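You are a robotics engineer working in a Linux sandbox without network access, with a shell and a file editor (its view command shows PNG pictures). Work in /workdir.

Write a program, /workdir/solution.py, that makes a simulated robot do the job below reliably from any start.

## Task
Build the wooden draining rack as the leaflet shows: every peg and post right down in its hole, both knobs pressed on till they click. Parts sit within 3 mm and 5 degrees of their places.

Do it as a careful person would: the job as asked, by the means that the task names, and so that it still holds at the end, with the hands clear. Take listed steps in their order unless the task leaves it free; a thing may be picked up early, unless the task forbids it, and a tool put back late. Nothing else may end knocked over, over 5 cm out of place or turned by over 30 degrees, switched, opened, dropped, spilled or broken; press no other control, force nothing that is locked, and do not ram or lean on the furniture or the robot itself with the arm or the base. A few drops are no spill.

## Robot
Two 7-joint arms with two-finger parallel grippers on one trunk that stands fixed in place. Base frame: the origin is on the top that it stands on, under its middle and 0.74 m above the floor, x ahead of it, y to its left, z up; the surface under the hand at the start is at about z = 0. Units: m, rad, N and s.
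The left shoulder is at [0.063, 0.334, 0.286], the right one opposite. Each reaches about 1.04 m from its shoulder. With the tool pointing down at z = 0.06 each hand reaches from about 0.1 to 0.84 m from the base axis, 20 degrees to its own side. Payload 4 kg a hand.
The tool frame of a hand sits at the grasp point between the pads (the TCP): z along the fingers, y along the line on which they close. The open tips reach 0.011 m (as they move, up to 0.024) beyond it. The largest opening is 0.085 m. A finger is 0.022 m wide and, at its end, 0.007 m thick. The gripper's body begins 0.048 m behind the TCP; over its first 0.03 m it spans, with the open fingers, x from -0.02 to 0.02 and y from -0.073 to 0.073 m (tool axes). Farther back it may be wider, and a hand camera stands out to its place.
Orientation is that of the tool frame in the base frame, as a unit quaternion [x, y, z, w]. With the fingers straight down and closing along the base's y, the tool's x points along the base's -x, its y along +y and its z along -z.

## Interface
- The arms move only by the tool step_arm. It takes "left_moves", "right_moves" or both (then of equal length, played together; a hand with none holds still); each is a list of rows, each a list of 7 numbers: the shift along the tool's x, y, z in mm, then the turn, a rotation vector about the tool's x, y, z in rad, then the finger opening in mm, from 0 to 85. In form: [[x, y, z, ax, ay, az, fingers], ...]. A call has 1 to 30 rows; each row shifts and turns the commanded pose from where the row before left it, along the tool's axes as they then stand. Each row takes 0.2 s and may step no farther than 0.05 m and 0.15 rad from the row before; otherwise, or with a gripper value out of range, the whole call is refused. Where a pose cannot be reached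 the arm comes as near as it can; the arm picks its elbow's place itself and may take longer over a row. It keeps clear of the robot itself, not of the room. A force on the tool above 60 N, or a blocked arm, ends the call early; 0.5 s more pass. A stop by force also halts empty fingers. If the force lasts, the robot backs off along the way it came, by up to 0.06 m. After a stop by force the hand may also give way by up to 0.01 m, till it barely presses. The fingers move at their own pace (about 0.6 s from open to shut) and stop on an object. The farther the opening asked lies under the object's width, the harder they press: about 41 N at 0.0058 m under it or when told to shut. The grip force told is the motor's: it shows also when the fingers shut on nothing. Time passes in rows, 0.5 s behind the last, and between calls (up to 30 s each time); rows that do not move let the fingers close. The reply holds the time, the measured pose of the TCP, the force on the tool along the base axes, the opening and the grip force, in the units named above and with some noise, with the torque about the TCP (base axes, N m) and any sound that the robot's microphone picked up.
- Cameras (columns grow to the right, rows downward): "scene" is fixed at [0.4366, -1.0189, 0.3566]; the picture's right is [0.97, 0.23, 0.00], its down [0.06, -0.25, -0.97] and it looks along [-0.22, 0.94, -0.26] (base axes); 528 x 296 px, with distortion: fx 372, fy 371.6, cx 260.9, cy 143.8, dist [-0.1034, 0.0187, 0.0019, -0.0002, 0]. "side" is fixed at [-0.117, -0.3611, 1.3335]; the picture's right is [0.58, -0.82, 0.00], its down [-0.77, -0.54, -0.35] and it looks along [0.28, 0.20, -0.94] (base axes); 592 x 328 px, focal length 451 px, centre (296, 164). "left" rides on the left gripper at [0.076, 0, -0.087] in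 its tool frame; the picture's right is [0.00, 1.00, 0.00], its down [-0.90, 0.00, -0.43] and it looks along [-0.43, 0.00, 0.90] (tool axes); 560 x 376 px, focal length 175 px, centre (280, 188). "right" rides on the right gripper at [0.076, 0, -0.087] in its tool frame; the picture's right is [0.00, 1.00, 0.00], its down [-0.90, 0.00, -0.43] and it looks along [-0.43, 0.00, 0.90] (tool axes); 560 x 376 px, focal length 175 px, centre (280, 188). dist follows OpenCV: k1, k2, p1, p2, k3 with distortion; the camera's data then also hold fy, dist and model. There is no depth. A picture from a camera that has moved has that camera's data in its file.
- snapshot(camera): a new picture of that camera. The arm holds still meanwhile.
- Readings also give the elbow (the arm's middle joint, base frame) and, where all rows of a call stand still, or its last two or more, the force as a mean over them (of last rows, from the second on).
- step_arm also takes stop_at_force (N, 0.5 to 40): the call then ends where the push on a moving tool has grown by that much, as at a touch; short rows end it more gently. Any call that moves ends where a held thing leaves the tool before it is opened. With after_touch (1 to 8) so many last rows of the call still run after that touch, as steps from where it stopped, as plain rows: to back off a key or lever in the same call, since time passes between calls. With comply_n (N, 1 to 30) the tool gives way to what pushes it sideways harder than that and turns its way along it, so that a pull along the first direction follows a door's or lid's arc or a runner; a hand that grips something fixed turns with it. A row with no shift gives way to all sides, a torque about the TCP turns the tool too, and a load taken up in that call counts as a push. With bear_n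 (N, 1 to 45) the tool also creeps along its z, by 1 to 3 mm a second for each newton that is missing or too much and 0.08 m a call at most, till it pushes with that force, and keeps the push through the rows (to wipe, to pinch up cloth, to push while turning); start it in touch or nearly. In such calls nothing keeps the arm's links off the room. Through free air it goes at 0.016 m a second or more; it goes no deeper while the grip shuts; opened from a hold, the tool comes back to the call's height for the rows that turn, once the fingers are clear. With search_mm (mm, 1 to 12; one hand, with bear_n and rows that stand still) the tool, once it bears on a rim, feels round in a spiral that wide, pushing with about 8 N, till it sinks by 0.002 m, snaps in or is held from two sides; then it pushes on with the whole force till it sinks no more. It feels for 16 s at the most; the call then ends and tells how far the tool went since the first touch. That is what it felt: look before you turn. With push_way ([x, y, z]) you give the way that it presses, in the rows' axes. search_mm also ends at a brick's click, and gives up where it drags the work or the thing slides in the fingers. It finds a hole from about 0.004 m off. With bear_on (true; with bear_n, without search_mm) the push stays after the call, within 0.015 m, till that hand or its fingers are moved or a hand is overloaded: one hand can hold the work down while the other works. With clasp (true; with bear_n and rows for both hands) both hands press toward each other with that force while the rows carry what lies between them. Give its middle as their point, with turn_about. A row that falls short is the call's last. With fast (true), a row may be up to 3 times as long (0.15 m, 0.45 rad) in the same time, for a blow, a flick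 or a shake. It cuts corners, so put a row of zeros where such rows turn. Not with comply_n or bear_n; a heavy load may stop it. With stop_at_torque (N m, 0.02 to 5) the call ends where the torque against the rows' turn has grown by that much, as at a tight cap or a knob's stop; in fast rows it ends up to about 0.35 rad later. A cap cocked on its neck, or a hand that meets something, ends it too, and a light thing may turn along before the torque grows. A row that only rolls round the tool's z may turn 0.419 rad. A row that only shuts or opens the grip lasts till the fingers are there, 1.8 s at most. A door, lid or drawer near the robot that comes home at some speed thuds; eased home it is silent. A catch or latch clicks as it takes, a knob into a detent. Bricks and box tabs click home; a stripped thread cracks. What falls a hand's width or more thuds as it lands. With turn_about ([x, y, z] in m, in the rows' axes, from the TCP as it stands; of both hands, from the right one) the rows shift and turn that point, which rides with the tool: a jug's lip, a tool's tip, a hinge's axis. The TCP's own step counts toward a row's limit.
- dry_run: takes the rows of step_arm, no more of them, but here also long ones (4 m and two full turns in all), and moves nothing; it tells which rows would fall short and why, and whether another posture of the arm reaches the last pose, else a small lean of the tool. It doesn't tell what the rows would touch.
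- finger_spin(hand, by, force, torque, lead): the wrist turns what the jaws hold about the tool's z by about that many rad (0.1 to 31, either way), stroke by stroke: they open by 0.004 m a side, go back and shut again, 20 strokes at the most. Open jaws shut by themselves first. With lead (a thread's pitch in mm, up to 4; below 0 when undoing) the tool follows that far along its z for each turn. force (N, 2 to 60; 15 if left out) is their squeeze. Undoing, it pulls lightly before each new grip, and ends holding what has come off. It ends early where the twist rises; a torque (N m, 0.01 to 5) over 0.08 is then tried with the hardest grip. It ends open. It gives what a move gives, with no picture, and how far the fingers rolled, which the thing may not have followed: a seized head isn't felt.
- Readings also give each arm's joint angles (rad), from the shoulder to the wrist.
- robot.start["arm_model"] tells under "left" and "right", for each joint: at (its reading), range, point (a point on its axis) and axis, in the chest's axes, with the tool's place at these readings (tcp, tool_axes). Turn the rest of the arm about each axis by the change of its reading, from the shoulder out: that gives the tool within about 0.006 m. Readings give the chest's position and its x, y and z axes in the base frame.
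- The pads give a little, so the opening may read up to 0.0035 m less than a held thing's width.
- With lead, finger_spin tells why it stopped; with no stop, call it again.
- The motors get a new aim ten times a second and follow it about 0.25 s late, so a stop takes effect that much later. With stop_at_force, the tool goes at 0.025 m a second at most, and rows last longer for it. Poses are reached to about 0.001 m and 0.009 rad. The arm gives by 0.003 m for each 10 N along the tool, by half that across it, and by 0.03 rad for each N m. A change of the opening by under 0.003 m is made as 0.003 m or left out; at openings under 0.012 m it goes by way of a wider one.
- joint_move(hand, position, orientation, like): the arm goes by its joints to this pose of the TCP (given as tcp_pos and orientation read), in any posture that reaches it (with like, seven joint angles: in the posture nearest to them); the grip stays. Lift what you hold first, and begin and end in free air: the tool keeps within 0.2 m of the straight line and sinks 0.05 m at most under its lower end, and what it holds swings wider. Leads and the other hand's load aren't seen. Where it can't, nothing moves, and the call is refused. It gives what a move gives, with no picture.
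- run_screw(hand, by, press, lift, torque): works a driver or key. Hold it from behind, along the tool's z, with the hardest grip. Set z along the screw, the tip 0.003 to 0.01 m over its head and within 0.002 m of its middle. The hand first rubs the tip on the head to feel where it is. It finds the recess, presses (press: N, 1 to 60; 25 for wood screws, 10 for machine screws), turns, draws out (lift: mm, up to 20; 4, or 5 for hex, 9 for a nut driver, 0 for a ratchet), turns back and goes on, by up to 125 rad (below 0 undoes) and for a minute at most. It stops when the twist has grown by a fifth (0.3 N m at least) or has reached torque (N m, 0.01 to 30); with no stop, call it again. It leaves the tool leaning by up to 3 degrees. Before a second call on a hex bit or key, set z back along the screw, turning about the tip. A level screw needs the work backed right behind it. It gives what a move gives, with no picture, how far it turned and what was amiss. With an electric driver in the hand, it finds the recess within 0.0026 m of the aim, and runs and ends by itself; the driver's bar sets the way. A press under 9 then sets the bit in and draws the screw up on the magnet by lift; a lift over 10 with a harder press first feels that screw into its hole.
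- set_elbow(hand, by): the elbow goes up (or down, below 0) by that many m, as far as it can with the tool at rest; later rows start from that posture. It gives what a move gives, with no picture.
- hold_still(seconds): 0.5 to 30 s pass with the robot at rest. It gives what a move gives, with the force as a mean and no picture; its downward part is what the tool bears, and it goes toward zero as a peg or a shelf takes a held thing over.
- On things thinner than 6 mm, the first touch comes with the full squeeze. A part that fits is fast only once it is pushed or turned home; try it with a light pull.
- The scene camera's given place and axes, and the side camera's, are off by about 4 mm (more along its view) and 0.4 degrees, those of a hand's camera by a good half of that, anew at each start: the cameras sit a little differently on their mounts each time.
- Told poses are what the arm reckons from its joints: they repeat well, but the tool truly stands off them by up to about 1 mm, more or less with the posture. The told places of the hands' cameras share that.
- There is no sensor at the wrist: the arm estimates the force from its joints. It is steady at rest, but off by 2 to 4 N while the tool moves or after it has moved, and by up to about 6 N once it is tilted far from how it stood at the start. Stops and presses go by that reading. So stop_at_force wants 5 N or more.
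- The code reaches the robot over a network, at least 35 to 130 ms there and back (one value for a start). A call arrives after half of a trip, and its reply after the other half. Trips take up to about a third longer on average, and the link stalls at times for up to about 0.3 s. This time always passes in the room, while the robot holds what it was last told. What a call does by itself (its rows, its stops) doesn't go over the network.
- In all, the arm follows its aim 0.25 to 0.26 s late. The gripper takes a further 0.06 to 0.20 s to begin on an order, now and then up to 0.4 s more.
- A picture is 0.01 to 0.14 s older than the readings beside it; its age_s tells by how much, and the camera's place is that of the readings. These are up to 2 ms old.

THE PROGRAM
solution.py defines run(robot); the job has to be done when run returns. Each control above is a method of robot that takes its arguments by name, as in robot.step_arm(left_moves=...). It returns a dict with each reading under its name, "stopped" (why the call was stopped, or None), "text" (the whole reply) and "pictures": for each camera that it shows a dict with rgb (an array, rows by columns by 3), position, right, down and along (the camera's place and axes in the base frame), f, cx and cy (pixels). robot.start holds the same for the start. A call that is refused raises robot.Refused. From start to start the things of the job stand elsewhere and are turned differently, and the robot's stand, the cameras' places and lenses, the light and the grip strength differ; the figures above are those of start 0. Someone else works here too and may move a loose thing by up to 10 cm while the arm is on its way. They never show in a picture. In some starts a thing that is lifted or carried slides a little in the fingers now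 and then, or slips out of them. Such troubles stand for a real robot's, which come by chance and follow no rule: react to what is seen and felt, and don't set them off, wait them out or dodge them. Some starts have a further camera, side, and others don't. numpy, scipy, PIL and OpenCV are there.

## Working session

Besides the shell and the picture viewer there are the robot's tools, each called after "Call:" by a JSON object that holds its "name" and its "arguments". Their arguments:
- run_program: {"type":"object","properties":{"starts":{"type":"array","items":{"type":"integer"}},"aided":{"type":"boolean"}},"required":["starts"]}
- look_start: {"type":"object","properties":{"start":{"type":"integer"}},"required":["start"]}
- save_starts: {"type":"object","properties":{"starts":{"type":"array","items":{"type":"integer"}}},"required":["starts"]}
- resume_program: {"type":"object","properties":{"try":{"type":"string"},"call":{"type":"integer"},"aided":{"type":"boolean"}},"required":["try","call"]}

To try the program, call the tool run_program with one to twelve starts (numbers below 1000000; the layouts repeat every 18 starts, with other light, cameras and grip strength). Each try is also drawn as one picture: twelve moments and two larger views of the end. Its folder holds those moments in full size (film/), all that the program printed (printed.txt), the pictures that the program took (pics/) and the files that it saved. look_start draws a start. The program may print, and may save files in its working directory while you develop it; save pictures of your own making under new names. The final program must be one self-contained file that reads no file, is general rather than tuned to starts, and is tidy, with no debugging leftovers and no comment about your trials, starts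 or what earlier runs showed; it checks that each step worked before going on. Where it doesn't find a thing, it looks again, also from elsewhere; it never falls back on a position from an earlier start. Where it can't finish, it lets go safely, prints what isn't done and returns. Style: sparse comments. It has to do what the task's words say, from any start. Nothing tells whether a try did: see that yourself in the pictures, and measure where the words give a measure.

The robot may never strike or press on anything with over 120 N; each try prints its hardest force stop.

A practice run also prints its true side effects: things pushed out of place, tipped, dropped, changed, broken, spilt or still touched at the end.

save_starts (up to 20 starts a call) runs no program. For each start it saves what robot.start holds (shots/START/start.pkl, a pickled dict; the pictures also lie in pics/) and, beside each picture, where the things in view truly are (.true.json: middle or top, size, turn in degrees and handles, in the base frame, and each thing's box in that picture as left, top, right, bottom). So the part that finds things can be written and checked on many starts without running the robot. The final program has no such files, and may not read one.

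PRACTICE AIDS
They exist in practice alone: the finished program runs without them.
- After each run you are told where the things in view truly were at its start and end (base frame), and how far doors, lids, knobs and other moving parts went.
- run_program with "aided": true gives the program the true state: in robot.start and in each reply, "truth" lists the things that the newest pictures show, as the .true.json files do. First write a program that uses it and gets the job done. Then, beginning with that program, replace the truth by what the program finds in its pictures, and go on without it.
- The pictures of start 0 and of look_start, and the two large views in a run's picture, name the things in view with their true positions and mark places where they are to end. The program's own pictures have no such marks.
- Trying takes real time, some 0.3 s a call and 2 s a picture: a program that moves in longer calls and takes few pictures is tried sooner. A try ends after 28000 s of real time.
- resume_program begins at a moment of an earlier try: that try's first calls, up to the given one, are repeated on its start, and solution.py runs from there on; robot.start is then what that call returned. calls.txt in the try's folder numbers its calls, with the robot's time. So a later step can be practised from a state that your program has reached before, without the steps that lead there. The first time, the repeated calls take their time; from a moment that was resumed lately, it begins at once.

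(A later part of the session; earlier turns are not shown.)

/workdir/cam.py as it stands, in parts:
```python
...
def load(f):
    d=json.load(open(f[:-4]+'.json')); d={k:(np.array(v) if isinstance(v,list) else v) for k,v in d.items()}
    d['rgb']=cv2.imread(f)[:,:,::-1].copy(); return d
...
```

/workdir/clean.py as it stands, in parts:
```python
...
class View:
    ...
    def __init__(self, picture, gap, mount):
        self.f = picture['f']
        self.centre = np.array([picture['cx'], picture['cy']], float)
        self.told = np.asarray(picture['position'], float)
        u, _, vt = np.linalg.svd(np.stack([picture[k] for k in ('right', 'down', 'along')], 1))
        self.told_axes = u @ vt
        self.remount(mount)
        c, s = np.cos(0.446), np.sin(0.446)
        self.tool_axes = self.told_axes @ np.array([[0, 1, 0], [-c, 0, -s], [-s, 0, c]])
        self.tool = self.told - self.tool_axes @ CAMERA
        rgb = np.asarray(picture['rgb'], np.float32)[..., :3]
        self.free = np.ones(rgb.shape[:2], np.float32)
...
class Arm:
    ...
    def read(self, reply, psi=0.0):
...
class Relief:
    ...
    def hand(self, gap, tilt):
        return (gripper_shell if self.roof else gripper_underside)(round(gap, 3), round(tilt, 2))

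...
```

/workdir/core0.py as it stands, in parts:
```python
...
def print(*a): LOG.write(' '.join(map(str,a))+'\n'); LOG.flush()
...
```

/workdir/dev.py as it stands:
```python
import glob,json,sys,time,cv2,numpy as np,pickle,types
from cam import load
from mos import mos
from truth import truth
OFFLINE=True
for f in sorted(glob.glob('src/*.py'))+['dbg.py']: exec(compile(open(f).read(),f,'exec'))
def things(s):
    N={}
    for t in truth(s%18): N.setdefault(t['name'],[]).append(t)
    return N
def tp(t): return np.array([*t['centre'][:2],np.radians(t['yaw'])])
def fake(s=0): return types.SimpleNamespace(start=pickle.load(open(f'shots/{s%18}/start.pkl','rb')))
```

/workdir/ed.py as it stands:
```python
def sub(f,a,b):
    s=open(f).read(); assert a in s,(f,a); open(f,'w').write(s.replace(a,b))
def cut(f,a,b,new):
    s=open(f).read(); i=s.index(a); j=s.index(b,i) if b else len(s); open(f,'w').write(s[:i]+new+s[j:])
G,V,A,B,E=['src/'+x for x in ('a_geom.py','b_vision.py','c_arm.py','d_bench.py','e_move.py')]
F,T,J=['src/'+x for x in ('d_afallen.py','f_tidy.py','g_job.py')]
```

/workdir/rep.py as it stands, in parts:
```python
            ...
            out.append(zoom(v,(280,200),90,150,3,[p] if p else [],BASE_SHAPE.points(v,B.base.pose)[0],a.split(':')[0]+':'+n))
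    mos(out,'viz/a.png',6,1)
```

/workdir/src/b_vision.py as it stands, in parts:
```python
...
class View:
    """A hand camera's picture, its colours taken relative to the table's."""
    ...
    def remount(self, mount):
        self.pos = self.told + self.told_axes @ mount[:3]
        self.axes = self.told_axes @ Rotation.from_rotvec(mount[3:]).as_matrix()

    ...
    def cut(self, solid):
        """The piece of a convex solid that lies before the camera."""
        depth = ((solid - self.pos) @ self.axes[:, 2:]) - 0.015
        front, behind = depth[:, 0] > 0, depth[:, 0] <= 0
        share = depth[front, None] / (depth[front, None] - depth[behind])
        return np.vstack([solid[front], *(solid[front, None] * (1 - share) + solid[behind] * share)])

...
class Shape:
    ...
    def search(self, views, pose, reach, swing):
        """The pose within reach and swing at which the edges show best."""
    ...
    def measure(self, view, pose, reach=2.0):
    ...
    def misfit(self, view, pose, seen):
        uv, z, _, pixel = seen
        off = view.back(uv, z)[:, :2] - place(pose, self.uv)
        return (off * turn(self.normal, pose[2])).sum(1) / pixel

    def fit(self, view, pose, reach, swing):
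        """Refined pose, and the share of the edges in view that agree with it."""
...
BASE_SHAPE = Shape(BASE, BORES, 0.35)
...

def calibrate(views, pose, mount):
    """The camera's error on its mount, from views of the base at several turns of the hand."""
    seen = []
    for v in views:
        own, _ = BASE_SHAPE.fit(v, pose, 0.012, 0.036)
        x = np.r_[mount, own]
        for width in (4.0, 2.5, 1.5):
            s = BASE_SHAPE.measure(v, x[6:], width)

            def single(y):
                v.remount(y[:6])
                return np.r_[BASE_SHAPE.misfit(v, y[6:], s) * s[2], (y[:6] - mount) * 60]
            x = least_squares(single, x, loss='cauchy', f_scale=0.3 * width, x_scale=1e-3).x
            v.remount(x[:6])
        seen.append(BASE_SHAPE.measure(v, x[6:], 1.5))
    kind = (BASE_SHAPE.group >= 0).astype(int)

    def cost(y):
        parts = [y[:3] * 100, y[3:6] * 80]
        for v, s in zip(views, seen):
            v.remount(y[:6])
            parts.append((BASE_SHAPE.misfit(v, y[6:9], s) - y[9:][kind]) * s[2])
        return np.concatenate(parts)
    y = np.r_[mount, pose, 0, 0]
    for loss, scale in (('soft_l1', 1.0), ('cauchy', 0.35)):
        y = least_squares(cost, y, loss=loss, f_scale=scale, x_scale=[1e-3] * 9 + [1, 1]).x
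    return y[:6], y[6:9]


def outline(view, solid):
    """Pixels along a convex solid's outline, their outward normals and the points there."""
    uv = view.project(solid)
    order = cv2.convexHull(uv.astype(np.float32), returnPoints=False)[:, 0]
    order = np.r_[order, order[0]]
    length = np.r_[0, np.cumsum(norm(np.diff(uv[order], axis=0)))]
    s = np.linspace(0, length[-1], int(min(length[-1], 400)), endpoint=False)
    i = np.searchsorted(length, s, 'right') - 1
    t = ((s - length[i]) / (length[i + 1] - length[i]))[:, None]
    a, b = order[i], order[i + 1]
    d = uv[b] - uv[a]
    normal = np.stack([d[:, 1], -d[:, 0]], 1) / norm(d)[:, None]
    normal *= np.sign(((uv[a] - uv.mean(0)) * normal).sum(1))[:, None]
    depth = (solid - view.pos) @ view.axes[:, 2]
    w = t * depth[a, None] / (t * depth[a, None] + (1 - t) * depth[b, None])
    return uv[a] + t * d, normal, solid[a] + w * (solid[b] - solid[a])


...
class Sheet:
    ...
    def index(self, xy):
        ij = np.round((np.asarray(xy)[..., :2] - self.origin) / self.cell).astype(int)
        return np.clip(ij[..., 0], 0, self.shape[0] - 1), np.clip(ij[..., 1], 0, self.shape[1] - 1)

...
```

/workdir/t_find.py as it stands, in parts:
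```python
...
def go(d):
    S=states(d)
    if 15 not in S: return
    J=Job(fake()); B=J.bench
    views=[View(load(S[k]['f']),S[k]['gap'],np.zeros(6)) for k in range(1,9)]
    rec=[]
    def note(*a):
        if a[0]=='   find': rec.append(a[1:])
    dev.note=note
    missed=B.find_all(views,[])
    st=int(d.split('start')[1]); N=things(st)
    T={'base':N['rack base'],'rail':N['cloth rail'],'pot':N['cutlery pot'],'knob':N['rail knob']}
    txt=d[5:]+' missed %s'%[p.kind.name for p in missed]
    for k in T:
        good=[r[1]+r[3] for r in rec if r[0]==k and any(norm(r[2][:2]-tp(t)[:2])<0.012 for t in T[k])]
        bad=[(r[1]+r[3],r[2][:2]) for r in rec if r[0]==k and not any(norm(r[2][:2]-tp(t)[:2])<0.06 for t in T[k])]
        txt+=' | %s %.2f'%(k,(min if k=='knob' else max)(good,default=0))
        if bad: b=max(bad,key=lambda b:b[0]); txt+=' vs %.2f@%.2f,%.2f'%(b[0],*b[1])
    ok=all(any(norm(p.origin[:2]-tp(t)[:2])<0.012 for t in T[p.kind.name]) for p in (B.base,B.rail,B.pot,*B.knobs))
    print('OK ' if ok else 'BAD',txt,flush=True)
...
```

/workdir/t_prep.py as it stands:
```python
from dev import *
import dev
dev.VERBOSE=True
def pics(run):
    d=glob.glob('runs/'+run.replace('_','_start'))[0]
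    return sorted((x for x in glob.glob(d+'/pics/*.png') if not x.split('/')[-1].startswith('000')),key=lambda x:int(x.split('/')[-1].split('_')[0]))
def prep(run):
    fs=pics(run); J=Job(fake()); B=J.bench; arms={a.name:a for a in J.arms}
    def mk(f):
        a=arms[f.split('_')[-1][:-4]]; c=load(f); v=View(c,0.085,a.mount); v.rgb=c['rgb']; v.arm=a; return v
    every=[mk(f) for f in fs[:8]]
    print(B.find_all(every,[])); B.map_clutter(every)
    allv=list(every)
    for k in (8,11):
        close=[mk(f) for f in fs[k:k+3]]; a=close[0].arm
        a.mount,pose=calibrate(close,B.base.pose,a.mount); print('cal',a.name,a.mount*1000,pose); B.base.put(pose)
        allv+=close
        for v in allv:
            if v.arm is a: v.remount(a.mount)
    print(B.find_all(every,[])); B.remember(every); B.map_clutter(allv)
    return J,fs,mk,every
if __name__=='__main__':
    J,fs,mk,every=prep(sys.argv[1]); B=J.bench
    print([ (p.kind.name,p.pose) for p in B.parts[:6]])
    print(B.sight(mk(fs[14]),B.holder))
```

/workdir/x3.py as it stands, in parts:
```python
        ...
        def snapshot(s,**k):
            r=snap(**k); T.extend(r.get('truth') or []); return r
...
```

```bash
cd /workdir && cp -r src src_old_ctx10 && cat > /tmp/e.py <<'EOF'
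from ed import *
cut(V, 'def calibrate(views, pose, mount):', 'def outline(view, solid):', '''def damped(misfits, scale):
    """Misfits whose squares give Cauchy's loss, so that stray edges count for little."""
    return scale * np.sign(misfits) * np.sqrt(np.log1p((misfits / scale) ** 2))


def calibrate(views, pose, mount):
    """The camera's error on its mount, from views of the base at several turns of the hand."""
    seen = []
    for v in views:
        own, _ = BASE_SHAPE.fit(v, pose, 0.012, 0.036)
        x = np.r_[mount, own]
        for width in (4.0, 2.5, 1.5):
            s = BASE_SHAPE.measure(v, x[6:], width)

            def single(y):
                v.remount(y[:6])
                return np.r_[damped(BASE_SHAPE.misfit(v, y[6:], s) * s[2], 0.3 * width), (y[:6] - mount) * 60]
            x = least_squares(single, x, x_scale=1e-3).x
            v.remount(x[:6])
        seen.append(BASE_SHAPE.measure(v, x[6:], 1.5))
    kind = (BASE_SHAPE.group >= 0).astype(int)

    def cost(y, scale):
        parts = [y[:3] * 100, y[3:6] * 80]
        for v, s in zip(views, seen):
            v.remount(y[:6])
            parts.append(damped((BASE_SHAPE.misfit(v, y[6:9], s) - y[9:][kind]) * s[2], scale))
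        return np.concatenate(parts)
    y = np.r_[mount, pose, 0, 0]
    for scale in (4.0, 1.0, 0.35):
        y = least_squares(cost, y, x_scale=[1e-3] * 9 + [1, 1], args=(scale,)).x
    return y[:6], y[6:9]


''')
EOF
PYTHONPATH=. python3 /tmp/e.py && cat > t_cal.py <<'EOF'
from dev import *
import dev,re
src=open('src_old_ctx10/b_vision.py').read(); exec(src[src.index('def calibrate('):src.index('def outline(')].replace('def calibrate','def old'),dev.__dict__)
ds=sorted(glob.glob('runs/0[3-4]*/'))[int(sys.argv[1])::2]
for d in ds:
    fs=sorted((x for x in glob.glob(d+'/pics/*.png') if not x.split('/')[-1].startswith('000')),key=lambda x:int(x.split('/')[-1].split('_')[0]))
    if len(fs)<14: continue
    s=int(d.split('start')[1][:-1]); N=things(s); pose=tp(N['rack base'][0])+[0.001,-0.001,0.002]
    for k in (8,11):
        if len({f.split('_')[-1] for f in fs[k:k+3]})>1: print(d,'mixed'); continue
        R=[]
        for fn in (dev.old,calibrate):
            t=time.time(); m,p=fn([View(load(f),0.085,np.zeros(6)) for f in fs[k:k+3]],pose,np.zeros(6)); R.append((np.r_[m,p]*1000,time.time()-t))
        print(d,k,'new',np.round(R[1][0][:6],1),'diff',np.round(R[1][0]-R[0][0],1),'t %.1f %.1f'%(R[0][1],R[1][1]),flush=True)
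EOF
export PYTHONPATH=.:$PYTHONPATH; (python3 t_cal.py 0 > /tmp/c0.txt 2>&1 &) ; python3 t_cal.py 1 > /tmp/c1.txt 2>&1; sleep 15; cat /tmp/c0.txt /tmp/c1.txt | python3 -c "
import sys,re,numpy as np
L=[l for l in sys.stdin]; print(len(L)); 
for l in L:
    m=re.search(r'diff \[(.*?)\]',l)
    if not m or max(abs(float(x)) for x in m.group(1).split())>0.6: print(l[:-1])
print(L[0],L[5])"
```

```text
134
runs/030_start522/ 8 new [-2.6  1.1 -3.4 -3.1  1.7  2.4] diff [-0.   0.1  0.   0.2  0.2 -0.6 -0.   0.   0.7] t 0.4 0.5
runs/030_start522/ 11 new [-1.4  0.6 -4.7 -0.8 -3.6 -1.9] diff [-0.1  0.   0.   0.   0.4 -0.5  0.  -0.   0.7] t 0.4 0.8
runs/030_start529/ 8 new [ 2.3 -0.3  0.3 -3.6  5.3  2.2] diff [ 0.2  0.1 -0.   0.2 -0.9  1.4 -0.   0.1 -1.7] t 0.8 0.5
runs/030_start534/ 8 new [-2.9  2.6  2.1  2.4 -3.8 -1.2] diff [-0.1 -0.  -0.  -0.1  0.4 -0.6 -0.  -0.   0.7] t 0.3 0.3
runs/030_start534/ 11 new [-1.1  2.3 -6.4  0.5  4.6  1. ] diff [ 0.2 -0.   0.   0.  -1.   1.1 -0.   0.  -1.3] t 0.6 0.4
runs/031_start539/ 11 new [-2.8  1.2 -1.   1.1  4.6  1.4] diff [ 0.2 -0.   0.  -0.  -1.   1.3 -0.  -0.  -1.5] t 0.4 0.4
runs/037_start2004/ 8 new [-0.9 -0.2  3.2 -2.3  5.1  1.9] diff [ 0.2  0.  -0.   0.  -1.   1.3  0.   0.  -1.6] t 0.8 0.4
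runs/039_start2029/ 8 new [ 1.1  1.2 -7.  -4.3 -3.9 -4.9] diff [  26.9   -3.9   -1.8    0.  -148.9  301.5   -0.4    0.3 -335.5] t 0.5 0.4
runs/030_start533/ 8 new [ 0.9 -1.  -0.1  0.2 -3.6 -1.6] diff [-0.1 -0.   0.  -0.   0.5 -0.6 -0.  -0.   0.8] t 0.3 0.9
runs/031_start449/ 11 new [ 1.4  1.8  2.4 -0.6  3.7  1.5] diff [ 0.1 -0.   0.  -0.  -0.5  0.7  0.  -0.  -0.8] t 0.3 0.4
runs/031_start534/ 11 new [-1.2  2.5 -6.6  1.5  4.   1.4] diff [ 0.2 -0.   0.  -0.  -0.8  0.9 -0.  -0.  -1.1] t 0.5 0.5
runs/032_start1002/ 8 new [ 3.7  0.5 -2.8  0.6 -3.4 -1.7] diff [-0.2 -0.  -0.  -0.   0.7 -0.8 -0.  -0.   1. ] t 0.7 0.4
runs/032_start1007/ 8 new [-0.9 -0.8  2.3  2.4  0.   2.3] diff [-0.1 -0.  -0.  -0.1  0.4 -0.8 -0.  -0.   0.9] t 0.3 0.6
runs/032_start1007/ 11 new [-0.4  0.1 -1.2 -1.2 -4.  -1.6] diff [-0.1  0.  -0.   0.   0.6 -0.8  0.  -0.   0.9] t 0.5 0.3
runs/032_start1009/ 8 new [-1.4  0.5 -5.8 -1.2 -4.1 -1.7] diff [-0.1  0.   0.   0.   0.6 -0.8 -0.  -0.   1. ] t 0.4 0.4
runs/032_start1011/ 11 new [ 0.3  2.2 -0.5 -1.5  3.4  1.2] diff [ 0.1 -0.   0.  -0.  -0.4  0.5  0.   0.  -0.7] t 0.5 0.4
runs/036_start1016/ 8 new [-0.9 -0.   4.2 -0.1  3.8  3.1] diff [-0.4  0.  -0.   0.   2.6 -6.2  0.   0.   6.8] t 0.5 0.5
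runs/037_start2009/ 8 new [-2.1 -0.4  0.4  1.1  2.3  2.6] diff [-0.1  0.   0.   0.   0.5 -1.3 -0.   0.   1.4] t 0.4 0.3
runs/037_start2009/ 11 new [ 0.9  0.8 -6.6  3.2 -4.3 -2.1] diff [-0.2 -0.   0.  -0.1  0.8 -0.9  0.  -0.   1.1] t 0.3 0.4
runs/039_start2020/ 8 new [-0.7 -3.7 -3.4  4.2  3.8  0.8] diff [ 0.1 -0.   0.  -0.1 -0.6  0.7  0.  -0.  -0.8] t 0.4 0.7
runs/039_start2020/ 11 new [ 0.8  5.5 -3.1  9.1 -4.1 -1.1] diff [-0.2 -0.4 -0.1 -1.3  0.9 -0.9  0.  -0.   1.2] t 0.5 1.1
runs/039_start2024/ 11 new [-1.5  0.2 -1.6 -1.8 -3.8 -1.5] diff [-0.1  0.   0.   0.   0.6 -0.7 -0.  -0.   0.9] t 0.3 0.4
runs/030_start522/ 8 new [-2.6  1.1 -3.4 -3.1  1.7  2.4] diff [-0.   0.1  0.   0.2  0.2 -0.6 -0.   0.   0.7] t 0.4 0.5
 runs/030_start534/ 11 new [-1.1  2.3 -6.4  0.5  4.6  1. ] diff [ 0.2 -0.   0.   0.  -1.   1.1 -0.   0.  -1.3] t 0.6 0.4
```

```bash
cd /workdir && sed -n 118,200p runs/039_start2026/calls.txt | tr '\n' ';'; echo; ls runs/039_start2026/pics/*.png | xargs -n1 basename | tr '\n' ' '; ls runs/039_start2026/film; grep -n "plan rail" -A45 runs/040_start2026/log.txt | cut -c1-200
```

```text
118 181.0 s dry_run;119 181.1 s dry_run;120 183.9 s step_arm;121 183.9 s snapshot;122 193.6 s step_arm;123 193.6 s snapshot;124 194.4 s step_arm;125 196.3 s step_arm;126 197.6 s step_arm;127 198.8 s step_arm;128 198.9 s dry_run;129 202.5 s step_arm;130 205.8 s step_arm;131 205.9 s snapshot;132 208.0 s step_arm;133 208.8 s step_arm;134 209.5 s step_arm;135 210.3 s step_arm;136 211.0 s step_arm;137 211.1 s snapshot;138 211.9 s step_arm;139 212.7 s step_arm;140 213.4 s step_arm;141 215.4 s step_arm;142 216.1 s step_arm;143 218.6 s step_arm;144 219.8 s step_arm;145 221.9 s step_arm;146 222.6 s step_arm;147 222.7 s snapshot;148 222.8 s dry_run;149 226.0 s step_arm;150 226.1 s snapshot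;151 227.0 s step_arm;152 227.1 s snapshot;153 228.5 s step_arm;154 230.3 s step_arm;155 232.0 s step_arm;156 232.8 s step_arm;157 233.3 s dry_run;158 233.4 s dry_run;159 236.3 s step_arm;160 236.4 s snapshot;161 243.2 s step_arm;162 243.2 s snapshot;163 244.0 s step_arm;164 246.3 s step_arm;165 247.7 s step_arm;166 248.8 s step_arm;167 248.9 s dry_run;168 253.0 s step_arm;169 253.1 s snapshot;170 253.9 s step_arm;171 253.9 s snapshot;172 254.0 s dry_run;173 257.4 s step_arm;174 260.8 s step_arm;175 260.8 s snapshot;176 260.9 s dry_run;177 263.8 s step_arm;178 263.9 s snapshot;179 264.0 s dry_run;180 267.4 s step_arm;181 267.4 s snapshot;182 267.5 s dry_run;183 270.9 s step_arm;184 270.9 s snapshot;185 271.0 s dry_run;186 275.4 s step_arm;187 279.8 s step_arm;188 279.8 s dry_run;189 283.8 s step_arm;190 286.0 s step_arm;191 286.0 s snapshot;192 286.1 s dry_run;193 289.1 s step_arm;194 289.1 s snapshot;195 289.2 s dry_run;196 292.6 s step_arm;197 292.6 s snapshot;198 292.7 s dry_run;199 296.1 s step_arm;200 296.1 s snapshot;
000_left.png 000_right.png 000_scene.png 000_side.png 017_right.png 020_right.png 024_right.png 027_right.png 036_left.png 040_left.png 043_left.png 048_left.png 054_left.png 057_left.png 061_left.png 072_right.png 075_right.png 079_right.png 083_right.png 085_right.png 094_right.png 095_right.png 097_right.png 109_right.png 113_right.png 115_right.png 125_right.png 126_right.png 132_right.png 140_right.png 144_right.png 147_right.png 156_right.png 162_right.png 173_right.png 176_right.png 178_right.png 187_right.png 190_right.png 197_right.png 199_right.png 204_right.png 207_right.png 210_right.png 213_right.png 222_left.png 225_left.png 228_left.png 231_left.png 239_right.png 242_right.png 247_right.png 250_right.png 253_right.png 256_right.png 259_right.png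 261_right.png 268_right.png 272_right.png 275_right.png 278_right.png 282_right.png 289_left.png 292_left.png 296_left.png 299_left.png 303_left.png 306_left.png 309_left.png 313_left.png 316_left.png 319_left.png 322_left.png 325_left.png 330_left.png 335_left.png 338_left.png 341_left.png 344_left.png 352_right.png 355_right.png 358_right.png 361_right.png 366_right.png 369_right.png 372_right.png 376_right.png 379_right.png 385_right.png 392_left.png 395_left.png 401_left.png 00_0s.png
01_28s.png
02_56s.png
03_87s.png
04_119s.png
05_148s.png
06_177s.png
07_230s.png
08_286s.png
09_361s.png
10_450s.png
11_541s.png
171:plan rail 2.135 right 0.042 [0.466 -0.018 0.029 1.674 -0.300] [0.274 0.031 0.174 -0.372 -0.300]
172-   dry right 11 every row is in reach
173-   dry right 24 every row is in reach
174-      r t187 11 [466.9 -18.9 287.0] 1.676 -0.297 F0,0,-1 e649/22 g42.5    
175-    look#27 r
176-   sight rail [-0.570 -1.096 0.493] 0.806
177-      r t197 6 [464.9 -17.6 60.4] 1.673 -0.296 F0,-0,0 e572/31 g42.5  {'stop_a': 12}  
178-    look#28 r
179-   sight rail [0.682 -0.539 2.783] 0.723
180-      r t198 1 [466.8 -20.3 60.9] 1.674 -0.301 F0,0,-0 e572/32 g42.5    
181-      r t200 1 [466.7 -20.1 28.4] 1.674 -0.303 F0,-1,-0 e555/30 g42.5  {'stop_a': 8}  
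182-      r t201 2 [466.8 -20.1 28.6] 1.674 -0.303 F0,-1,-0 e555/30 g24.0    
183-      r t202 3 [466.8 -20.1 54.0] 1.672 -0.303 F-1,1,-2 e569/31 g24.0 foot [467.4 -26.2 25.4]   
184-   dry right 15 every row is in reach
185-      r t206 15 [434.1 59.2 330.5] 0.855 -0.305 F-1,-0,-1 e677/6 g24.0 foot [430.2 54.6 301.9]   
186-      r t209 14 [273.3 29.3 222.7] -0.368 -0.302 F0,0,0 e679/2 g24.0 foot [267.6 31.5 194.1]   
187-    look#29 r
188-   sight base [-0.263 0.073 1.216] 0.871
189-      r t210 1 [273.1 30.9 219.0] -0.367 -0.301 F-0,-0,0 e678/2 g24.0 foot [267.3 33.0 190.4] {'stop_a': 12}  
190-      r t212 1 [286.2 63.6 207.8] -0.367 -0.301 F-0,-1,-1 e663/3 g24.0 foot [280.4 65.7 179.2] {'stop_a': 8}  
191-    look#30 r
192-   sight base [0.086 0.177 -0.259] 1.000
193-   rail [2.444 -2.355 1.329] 0.654
194-      r t213 1 [286.4 63.6 207.6] -0.375 -0.297 F-1,-2,0 e664/2 g24.0 foot [283.1 63.7 179.0]   
195-      r t215 1 [270.7 33.4 204.1] -0.376 -0.296 F0,0,-1 e675/2 g24.0 foot [267.3 33.4 175.5] {'stop_a': 8}  
196-      r t217 11 [271.6 34.3 175.1] -0.375 -0.299 F0,-0,2 e668/1 g24.0 foot [268.3 34.4 146.5] {'stop_a': 12} STOP  the force on the tool changed by as much as was a 
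197-   lowered 0 [0.617 1.164 1.500]
198-      r t219 3 [272.0 34.6 174.8] -0.375 -0.298 F0,-1,14 e668/1 g24.0 foot [268.8 34.8 146.2] {'bear_n': 15}  
199-RESULT rail [1.038 1.574 1.198]
200-      r t220 2 [272.1 34.6 175.0] -0.375 -0.298 F-0,-0,0 e668/1 g38.1    
201-      r t221 1 [271.7 33.8 198.5] -0.374 -0.301 F-1,0,-0 e674/1 g38.1    
202-    look#31 r
203-   sight base [0.257 0.108 0.335] 0.993
204-   shows rail [0.013]
205-plan knob 44.751 left 0.042 [0.230 -0.198 0.030 0.036 0.150] [0.151 0.078 0.189 -0.631 0.150]
206-   dry right 18 every row is in reach
207-      r t225 14 [424.0 -113.3 400.2] -0.565 -0.230 F-1,-1,0 e698/0 g38.1    
208-      r t229 14 [429.8 -459.3 400.8] -0.897 -0.114 F0,-0,0 e704/0 g38.1    
209-      r t232 13 [180.9 -638.8 399.2] -1.201 0.002 F0,-1,0 e706/0 g38.1    
210-   dry left 16 every row is in reach
211-   dry left 26 every row is in reach
212-      l t236 17 [358.1 446.7 400.4] 0.797 0.006 F-0,1,-2 e707/-0 g42.5    
213-      l t240 17 [338.2 173.0 400.3] 0.356 -0.001 F1,2,-1 e707/-1 g42.5    
214-      l t244 17 [231.2 -197.6 380.9] 0.034 0.144 F1,2,-2 e609/5 g42.5    
215-    look#32 l
216-   sight knob [-0.194 1.746 -0.000] 1.000
```

```bash
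cd /workdir && PYTHONPATH=.:$PYTHONPATH python3 - <<'EOF'
from t_prep import *
fs=pics('039_2026'); gs=pics('040_2026')
def lab(f):
    im=cv2.imread(f); cv2.putText(im,f.split('/')[-1],(2,14),0,0.5,(0,255,255),1); return im
mos([lab(f) for f in fs[26:35]],'viz/a.png',3,1)
EOF
```

```text
(no output)
```

View /workdir/viz/a.png

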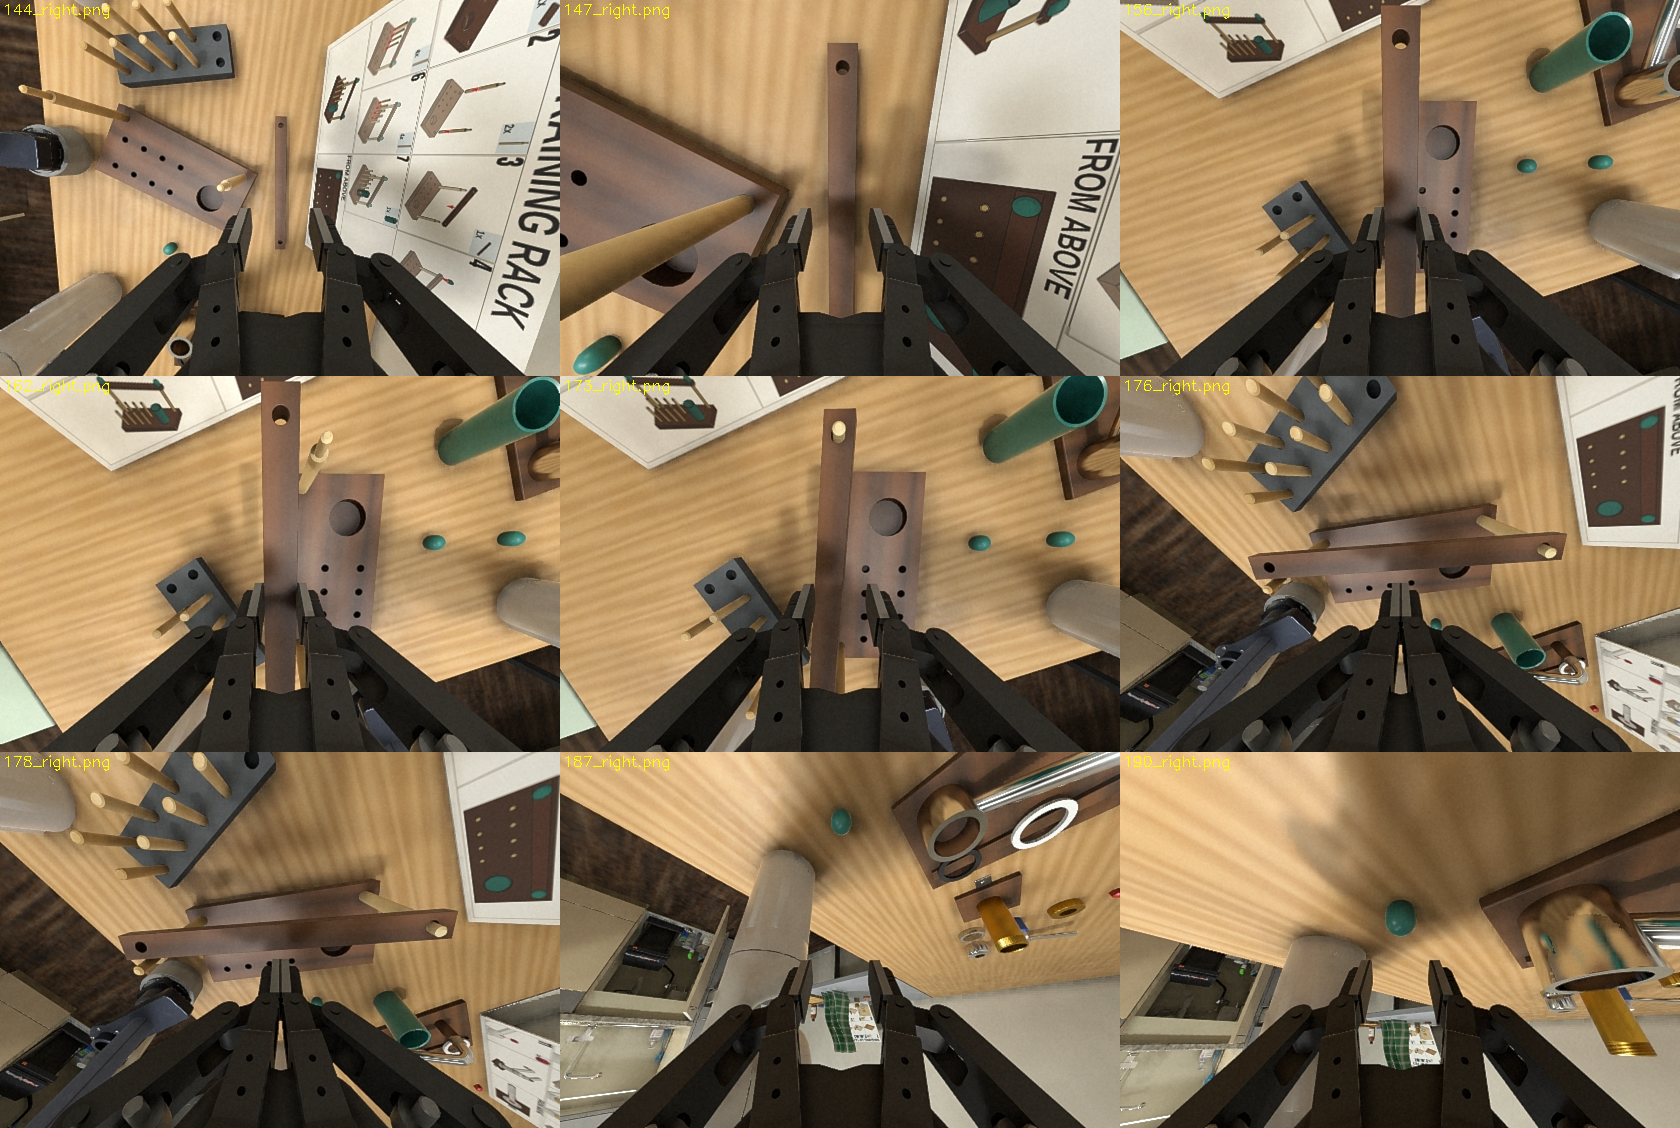

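```bash
cd /workdir && PYTHONPATH=.:$PYTHONPATH python3 - <<'EOF'
from t_prep import *
fs=pics('039_2026'); gs=pics('040_2026')
def lab(f):
    im=cv2.resize(cv2.imread(f)[:,200:370],None,fx=2,fy=2,interpolation=cv2.INTER_CUBIC); im=np.uint8(255*(im/255.)**0.7); cv2.putText(im,f[5:8]+f.split('/')[-1],(2,14),0,0.5,(0,255,255),1); return im
mos([lab(f) for f in [fs[28],gs[28],fs[29],gs[29],fs[30]]],'viz/a.png',5,1)
for f in fs[27:31]+gs[27:31]:
    j=json.load(open(f[:-3]+'json')); print(f,np.round(j['position'],4),np.round(j['along'],4),np.round(j['right'],4))
EOF
sed -n 1,75p src/a_geom.py; sed -n 150,260p src/a_geom.py
```

```text
runs/039_start2026/pics/147_right.png [0.46  0.027 0.166] [ 0.011 -0.147 -0.989] [ 0.994  0.108 -0.005]
runs/039_start2026/pics/156_right.png [0.318 0.013 0.327] [-0.14   0.05  -0.989] [-0.36  -0.933  0.004]
runs/039_start2026/pics/162_right.png [0.331 0.046 0.311] [-0.14   0.05  -0.989] [-0.359 -0.933  0.004]
runs/039_start2026/pics/173_right.png [0.316 0.013 0.304] [-0.133  0.058 -0.989] [-0.356 -0.934 -0.007]
runs/040_start2026/pics/152_right.png [0.46  0.028 0.165] [ 0.009 -0.148 -0.989] [ 0.995  0.104 -0.006]
runs/040_start2026/pics/161_right.png [0.317 0.012 0.328] [-0.136  0.048 -0.99 ] [-0.358 -0.934  0.004]
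runs/040_start2026/pics/164_right.png [0.33  0.046 0.312] [-0.137  0.047 -0.99 ] [-0.356 -0.934  0.005]
runs/040_start2026/pics/172_right.png [0.315 0.016 0.303] [-0.131  0.057 -0.99 ] [-0.364 -0.931 -0.005]
"""Builds the wooden draining rack: posts, rail, knobs, two rows of pegs, pot."""
import contextlib
import copy
import dataclasses
import functools
import itertools
import re

import cv2
import numpy as np
from scipy import ndimage
from scipy.optimize import least_squares, minimize
from scipy.spatial import ConvexHull
from scipy.spatial.transform import Rotation

# Parts, in metres. A pose on the table is (x, y, yaw).
BASE = (0.300, 0.144, 0.030)
HOLDER = (0.220, 0.084, 0.024)
RAIL = (0.292, 0.024, 0.014)
POST_HOLES = [(-0.128, 0.052), (0.128, 0.052)]
PEG_HOLES = [(u, v) for v in (0.012, -0.046) for u in (-0.115, -0.075, -0.035, 0.005)]
POT_HOLE = (0.085, -0.020)
BORES = ([(*h, 0.0082) for h in POST_HOLES] + [(*h, 0.0063) for h in PEG_HOLES]
         + [(*POT_HOLE, 0.0284)])
RAIL_BORES = [(-0.128, 0.0, 0.006), (0.128, 0.0, 0.006)]
SOCKETS = [(u, v) for u in (0.09, 0.045, 0.0, -0.045, -0.09) for v in (-0.0225, 0.0225)]
SOCKET_BORES = [(u, v, 0.0087 if u > 0.08 else 0.0067) for u, v in SOCKETS]
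SOCKET_FLOOR, HOLE_FLOOR = 0.008, 0.010
SHOULDER = 0.135
RAIL_LEVEL = HOLE_FLOOR + SHOULDER

HOVER, SIGHT = 0.008, 0.045
CAMERA = np.array([0.076, 0.0, -0.087])
UP = np.array([0.0, 0.0, 1.0])
NOTHING = np.zeros((0, 3))


def wrap(a):
    return (a + np.pi) % (2 * np.pi) - np.pi


def heading(a):
    return np.stack([np.cos(a), np.sin(a)], -1)


def turn(v, a):
    v = np.asarray(v, float)
    c, s = np.cos(a), np.sin(a)
    return np.stack([c * v[..., 0] - s * v[..., 1], s * v[..., 0] + c * v[..., 1]], -1)


def place(pose, uv):
    return turn(uv, pose[2]) + np.asarray(pose[:2])


def lift(xy, z):
    xy = np.asarray(xy, float)[..., :2]
    return np.concatenate([xy, np.broadcast_to(z, xy.shape[:-1])[..., None]], -1)


def norm(v):
    return np.linalg.norm(v, axis=-1)


def frame(psi, tilt=0.0):
    """Tool axes: the camera's side faces psi, and the hand leans to that side by tilt."""
    c, s, ct, st = np.cos(psi), np.sin(psi), np.cos(tilt), np.sin(tilt)
    return np.array([[c * ct, s, -c * st], [s * ct, -c, -s * st], [-st, 0.0, -ct]])


def pointing(psi, tilt):
    return -lift(heading(psi) * np.sin(tilt)[..., None], np.cos(tilt))


def spin(yaw):
    return skin(solids + [np.vstack(solids[:2])])


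@functools.lru_cache(None)
def gripper_underside(gap, tilt):
    return underside(gripper_skin(gap) @ frame(0.0, tilt).T)


@functools.lru_cache(None)
def gripper_shell(gap, tilt):
    front = gripper_skin(gap)[gripper_skin(gap)[:, 2] > -0.2]
    return np.vstack([thinned(front, 0.01) @ frame(0.0, tilt).T, gripper_underside(gap, tilt)])


def gripper_depth(gap, tilt):
    """How far the hand's lowest point lies under the TCP."""
    return -(np.vstack(gripper_solids(gap)) @ frame(0.0, tilt)[2]).min()


class Kind:
    """A sort of part: its convex pieces, where it meets the pads, the leans at which it rests, its openings."""

    def __init__(self, name, solids, grip=0.0, pinch=0.0, rests=(0.0,), mouths=()):
        self.name, self.solids, self.mouths = name, solids, mouths
        self.grip, self.pinch, self.rests = grip, pinch, rests
        self.width = 2 * max(s[:, 1].max() for s in solids)
        self.height = max(s[:, 2].max() for s in solids)
        self.opening, self.loose = self.width + 0.018, self.width + 0.014
        self.corners, self.cloud = np.vstack(solids), thinned(skin(solids, 0.006), 0.008)
        size = np.ptp(self.corners, axis=0)
        self.length, self.middle = size.max(), self.height / 2 * UP
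        spine = np.eye(3)[size.argmax()] * (self.length - 0.006)
        self.probes = self.middle + np.linspace(-0.5, 0.5, 12)[:, None] * spine


BOARD = Kind('base', [slab(BASE)])
BLOCK = Kind('holder', [slab(HOLDER)])
BAR = Kind('rail', [slab(RAIL)], 0.007, 0.0195,
           mouths=[lathe((r, z), at=(u, v)) for u, v, r in RAIL_BORES for z in (0, RAIL[2])])
PEG = Kind('peg', [lathe((0.005, 0), (0.006, 0.001), (0.006, 0.094), (0.005, 0.095))], 0.084, 0.006, (0, np.pi / 2))
POST = Kind('post', [lathe((0.007, 0), (0.008, 0.001), (0.008, SHOULDER)),
                     lathe((0.005, SHOULDER), (0.005, 0.160), (0.004, 0.161))], 0.118, 0.004, (0, np.pi / 2))
KNOB = Kind('knob', [lathe((0.0095, 0), (0.0113, 0.003), (0.012, 0.012), (0.011, 0.017), (0.009, 0.021),
                           (0.006, 0.0238), (0.002, 0.025))], 0.013, 0.0175, (0, 1.55, 2.2, 2.76, np.pi))
POT = Kind('pot', [lathe((0.0275, 0), (0.0275, 0.095))], 0.075, 0.004, (0, np.pi / 2, np.pi), [lathe((0.025, 0.095))])
COLUMN = Kind('column', [lathe((0.05, 0), (0.05, 0.36))])
MAST = Kind('mast', [lathe((0.042, 0), (0.042, 0.12)), box((-0.15, 0.02), (-0.02, 0.02), (0, 0.5))])


class Part:
    """A thing's pose: the middle of its foot and its axes. Riders go where it goes; range is how far off it may be."""

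    def __init__(self, kind, origin=(0, 0, 0), yaw=0.0):
        self.kind, self.origin, self.axes = kind, np.array(origin, float), spin(yaw)
        self.riders, self.range = [], np.inf

    def at(self, points):
        return np.asarray(points) @ self.axes.T + self.origin

    def solids(self):
        return [self.at(s) for s in self.kind.solids]

    @property
    def lean(self):
        return np.arccos(np.clip(self.axes[2, 2], -1, 1))

    @property
    def middle(self):
        return self.at(self.kind.middle)

    @property
    def top(self):
        return max(s[:, 2].max() for s in self.solids())

    @property
    def pose(self):
        return np.r_[self.origin[:2], np.arctan2(self.axes[1, 0], self.axes[0, 0])]

    def put(self, pose):
        """Moves it level to the pose."""
        origin, swing = self.origin, spin(pose[2] - self.pose[2])
        for p in self.riders + [self]:
            p.origin, p.axes = swing @ (p.origin - origin) + lift(pose, origin[2]), swing @ p.axes

    def lay(self, pose):
        """Gives it the place of its middle and its yaw, lean and roll."""
        self.axes = attitude(*pose[3:])
        self.origin = pose[:3] - self.axes @ self.kind.middle
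```

View /workdir/viz/a.png

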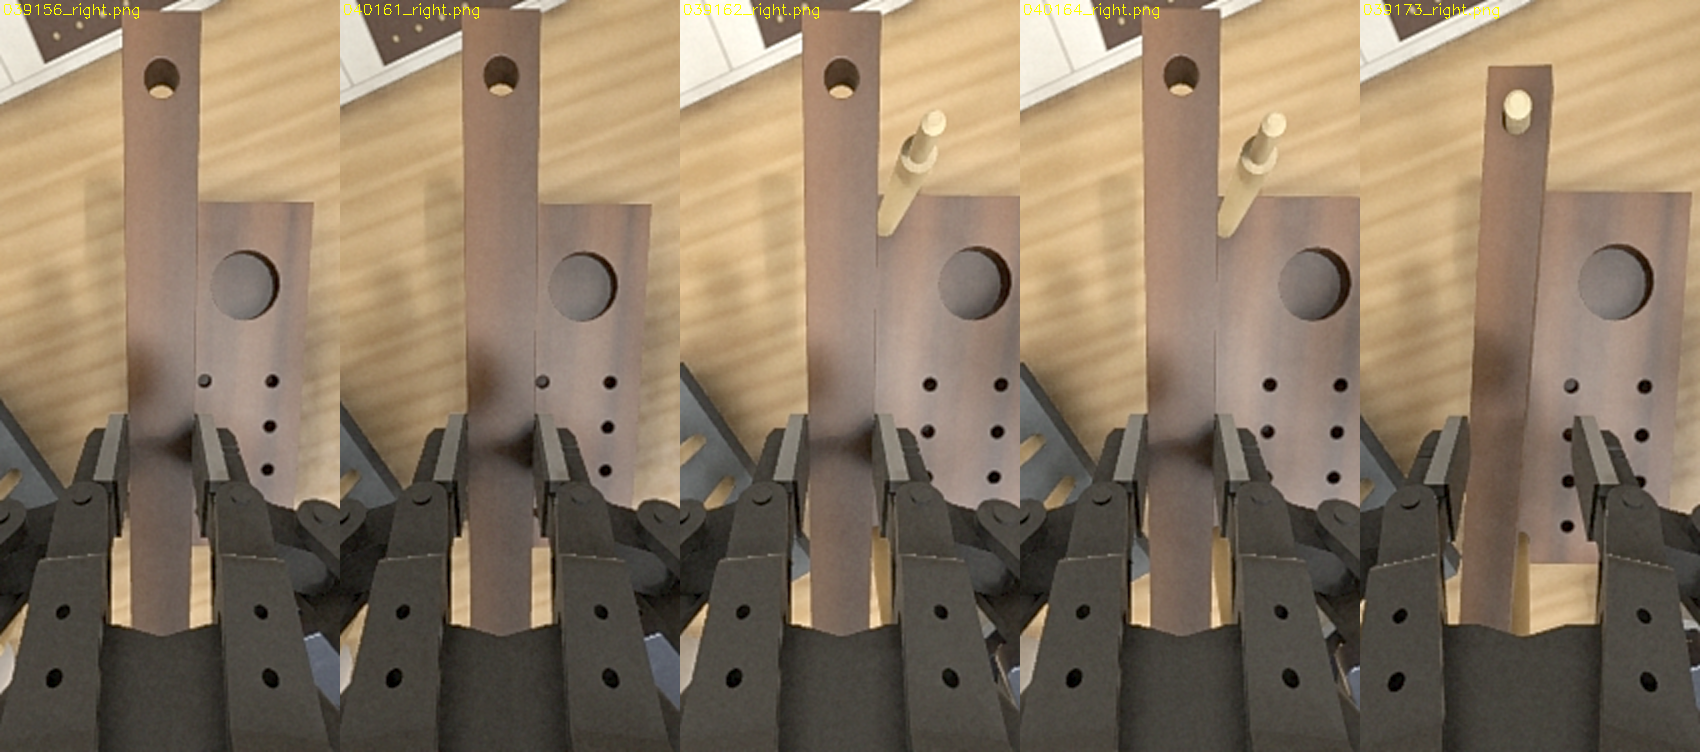

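```bash
cd /workdir && cat > solution.py <<'EOF'
import numpy as np
def run(robot):
    s=robot.start
    print({k:s[k] for k in s if k.startswith('right_') and 'joint' not in k}, s.get('stopped'))
    for cam in ('right','side','scene'):
        try: r=robot.snapshot(camera=cam)
        except Exception as e: continue
        for t in r.get('truth',[]):
            if t['name'] in ('cloth rail','rail post','rack base') and cam!='scene': print(cam,{k:v for k,v in t.items() if k not in ('box','size')})
EOF
```

```text
(no output)
```

Call:
{"name": "resume_program", "arguments": {"try": "039_start2026", "call": 142, "aided": true}}

```text
start 2026: the program ran to its end; ended at 216 s after 3 calls; force stops 0; side effects: dr rail is still touched; picture: runs/041_start2026/film.png
truly, at the start (base frame, m): rack base middle [0.25, -0.014, 0.015], turned -21.0 degrees; plate peg middle [0.15, 0.169, 0.056], turned -79.0 degrees; plate peg middle [0.141, 0.213, 0.056], turned -79.0 degrees; plate peg middle [0.194, 0.177, 0.056], turned -79.0 degrees; plate peg middle [0.185, 0.221, 0.056], turned -79.0 degrees; plate peg middle [0.238, 0.186, 0.056], turned -79.0 degrees; plate peg middle [0.229, 0.23, 0.056], turned -79.0 degrees; plate peg middle [0.282, 0.195, 0.056], turned -79.0 degrees; plate peg middle [0.273, 0.239, 0.056], turned -79.0 degrees; rail post middle [0.326, 0.204, 0.089], turned -79.0 degrees; rail post middle [0.318, 0.248, 0.089], turned -79.0 degrees; cloth rail middle [0.467, -0.024, 0.007], turned -84.0 degrees; cutlery pot middle [0.364, -0.271, 0.048], turned -166.0 degrees; rail knob middle [0.229, -0.196, 0.013], turned 61.0 degrees; rail knob middle [0.187, -0.321, 0.013], turned -30.0 degrees; rack leaflet middle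 [0.631, 0.056, 0.133], turned -89.0 degrees
truly, at the end (base frame, m): rack base middle [0.25, -0.014, 0.015], turned -21.0 degrees; plate peg middle [0.141, 0.213, 0.056], turned -79.0 degrees; plate peg middle [0.194, 0.177, 0.056], turned -79.0 degrees; plate peg middle [0.185, 0.221, 0.056], turned -79.0 degrees; plate peg middle [0.238, 0.186, 0.056], turned -79.0 degrees; plate peg middle [0.229, 0.23, 0.056], turned -79.0 degrees; plate peg middle [0.282, 0.195, 0.056], turned -79.0 degrees; plate peg middle [0.273, 0.239, 0.056], turned -79.0 degrees; rail post middle [0.147, 0.075, 0.091], turned -75.0 degrees; rail post middle [0.388, -0.012, 0.091], turned 116.0 degrees; cloth rail middle [0.269, 0.035, 0.178], turned 158.0 degrees; cutlery pot middle [0.364, -0.271, 0.048], turned -166.0 degrees; rail knob middle [0.229, -0.196, 0.013], turned 61.0 degrees; rail knob middle [0.187, -0.321, 0.013], turned -30.0 degrees; peg holder middle [0.234, 0.208, 0.012], turned -79.0 degrees; rack leaflet middle [0.631, 0.056, 0.133], turned -89.0 degrees
truly, parts that move: white pizza box lid flap turns from 90 (shut) to 0 (open) degrees: 0 at the start, 0 to 0 on the way, 0 at the end
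{'right_tcp_pos': [0.2743, 0.0317, 0.2037], 'right_orientation': [0.971, -0.188, 0.147, 0.022], 'right_wrist_force': [1.2, 3.1, 0.2], 'right_moment': [0.05, 0.29, -0.48], 'right_finger_gap': 0.024, 'right_gripper_force': 27.4, 'right_elbow': [0.137, -0.1931, 0.6761]} None
right {'name': 'rack base', 'centre': [0.25, -0.014, 0.015], 'yaw': -21.0, 'tilt': 0, 'foot_top_z': [0.0, 0.03]}
right {'name': 'rail post', 'centre': [0.147, 0.075, 0.091], 'yaw': -75.0, 'tilt': 5, 'foot_top_z': [0.01, 0.172]}
right {'name': 'rail post', 'centre': [0.388, -0.012, 0.091], 'yaw': 116.0, 'tilt': 0, 'foot_top_z': [0.01, 0.171]}
right {'name': 'cloth rail', 'centre': [0.269, 0.035, 0.178], 'yaw': 158.0, 'tilt': 1, 'foot_top_z': [0.168, 0.188]}
side {'name': 'rack base', 'centre': [0.25, -0.014, 0.015], 'yaw': -21.0, 'tilt': 0, 'foot_top_z': [0.0, 0.03]}
side {'name': 'rail post', 'centre': [0.147, 0.075, 0.091], 'yaw': -75.0, 'tilt': 5, 'foot_top_z': [0.01, 0.172]}
side {'name': 'rail post', 'centre': [0.388, -0.012, 0.091], 'yaw': 116.0, 'tilt': 0, 'foot_top_z': [0.01, 0.171]}
side {'name': 'cloth rail', 'centre': [0.269, 0.035, 0.178], 'yaw': 158.0, 'tilt': 1, 'foot_top_z': [0.168, 0.188]}
```

Call:
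{"name": "resume_program", "arguments": {"try": "039_start2026", "call": 144, "aided": true}}

```text
start 2026: the program ran to its end; ended at 220 s after 3 calls; force stops 0; side effects: dr rail is still touched; picture: runs/042_start2026/film.png
truly, at the start (base frame, m): rack base middle [0.25, -0.014, 0.015], turned -21.0 degrees; plate peg middle [0.15, 0.169, 0.056], turned -79.0 degrees; plate peg middle [0.141, 0.213, 0.056], turned -79.0 degrees; plate peg middle [0.194, 0.177, 0.056], turned -79.0 degrees; plate peg middle [0.185, 0.221, 0.056], turned -79.0 degrees; plate peg middle [0.238, 0.186, 0.056], turned -79.0 degrees; plate peg middle [0.229, 0.23, 0.056], turned -79.0 degrees; plate peg middle [0.282, 0.195, 0.056], turned -79.0 degrees; plate peg middle [0.273, 0.239, 0.056], turned -79.0 degrees; rail post middle [0.326, 0.204, 0.089], turned -79.0 degrees; rail post middle [0.318, 0.248, 0.089], turned -79.0 degrees; cloth rail middle [0.467, -0.024, 0.007], turned -84.0 degrees; cutlery pot middle [0.364, -0.271, 0.048], turned -166.0 degrees; rail knob middle [0.229, -0.196, 0.013], turned 61.0 degrees; rail knob middle [0.187, -0.321, 0.013], turned -30.0 degrees; rack leaflet middle [0.631, 0.056, 0.133], turned -89.0 degrees
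truly, at the end (base frame, m): rack base middle [0.249, -0.014, 0.015], turned -21.0 degrees; plate peg middle [0.15, 0.169, 0.056], turned -79.0 degrees; plate peg middle [0.141, 0.213, 0.056], turned -79.0 degrees; plate peg middle [0.194, 0.177, 0.056], turned -79.0 degrees; plate peg middle [0.185, 0.221, 0.056], turned -79.0 degrees; plate peg middle [0.238, 0.186, 0.056], turned -79.0 degrees; plate peg middle [0.229, 0.23, 0.056], turned -79.0 degrees; plate peg middle [0.282, 0.195, 0.056], turned -79.0 degrees; plate peg middle [0.273, 0.239, 0.056], turned -79.0 degrees; rail post middle [0.146, 0.075, 0.091], turned -73.0 degrees; rail post middle [0.388, -0.012, 0.09], turned 116.0 degrees; cloth rail middle [0.27, 0.036, 0.152], turned 157.0 degrees; cutlery pot middle [0.364, -0.271, 0.048], turned -166.0 degrees; rail knob middle [0.229, -0.196, 0.013], turned 61.0 degrees; rail knob middle [0.187, -0.321, 0.013], turned -30.0 degrees; peg holder middle [0.234, 0.208, 0.012], turned -79.0 degrees
{'right_tcp_pos': [0.2751, 0.0332, 0.1772], 'right_orientation': [0.971, -0.187, 0.15, 0.02], 'right_wrist_force': [0.6, 2.1, 13.0], 'right_mean force': [0.47, 2.17, 10.54], 'right_moment': [-0.12, -0.08, -0.23], 'right_finger_gap': 0.0244, 'right_gripper_force': 27.7, 'right_elbow': [0.1419, -0.1779, 0.67]} None
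right {'name': 'rack base', 'centre': [0.249, -0.014, 0.015], 'yaw': -21.0, 'tilt': 0, 'foot_top_z': [0.0, 0.03]}
right {'name': 'rail post', 'centre': [0.146, 0.075, 0.091], 'yaw': -73.0, 'tilt': 5, 'foot_top_z': [0.009, 0.172]}
right {'name': 'rail post', 'centre': [0.388, -0.012, 0.09], 'yaw': 116.0, 'tilt': 0, 'foot_top_z': [0.01, 0.171]}
right {'name': 'cloth rail', 'centre': [0.27, 0.036, 0.152], 'yaw': 157.0, 'tilt': 0, 'foot_top_z': [0.145, 0.16]}
side {'name': 'rack base', 'centre': [0.249, -0.014, 0.015], 'yaw': -21.0, 'tilt': 0, 'foot_top_z': [0.0, 0.03]}
side {'name': 'rail post', 'centre': [0.146, 0.075, 0.091], 'yaw': -73.0, 'tilt': 5, 'foot_top_z': [0.009, 0.172]}
side {'name': 'rail post', 'centre': [0.388, -0.012, 0.09], 'yaw': 116.0, 'tilt': 0, 'foot_top_z': [0.01, 0.171]}
side {'name': 'cloth rail', 'centre': [0.27, 0.036, 0.152], 'yaw': 157.0, 'tilt': 0, 'foot_top_z': [0.145, 0.16]}
```

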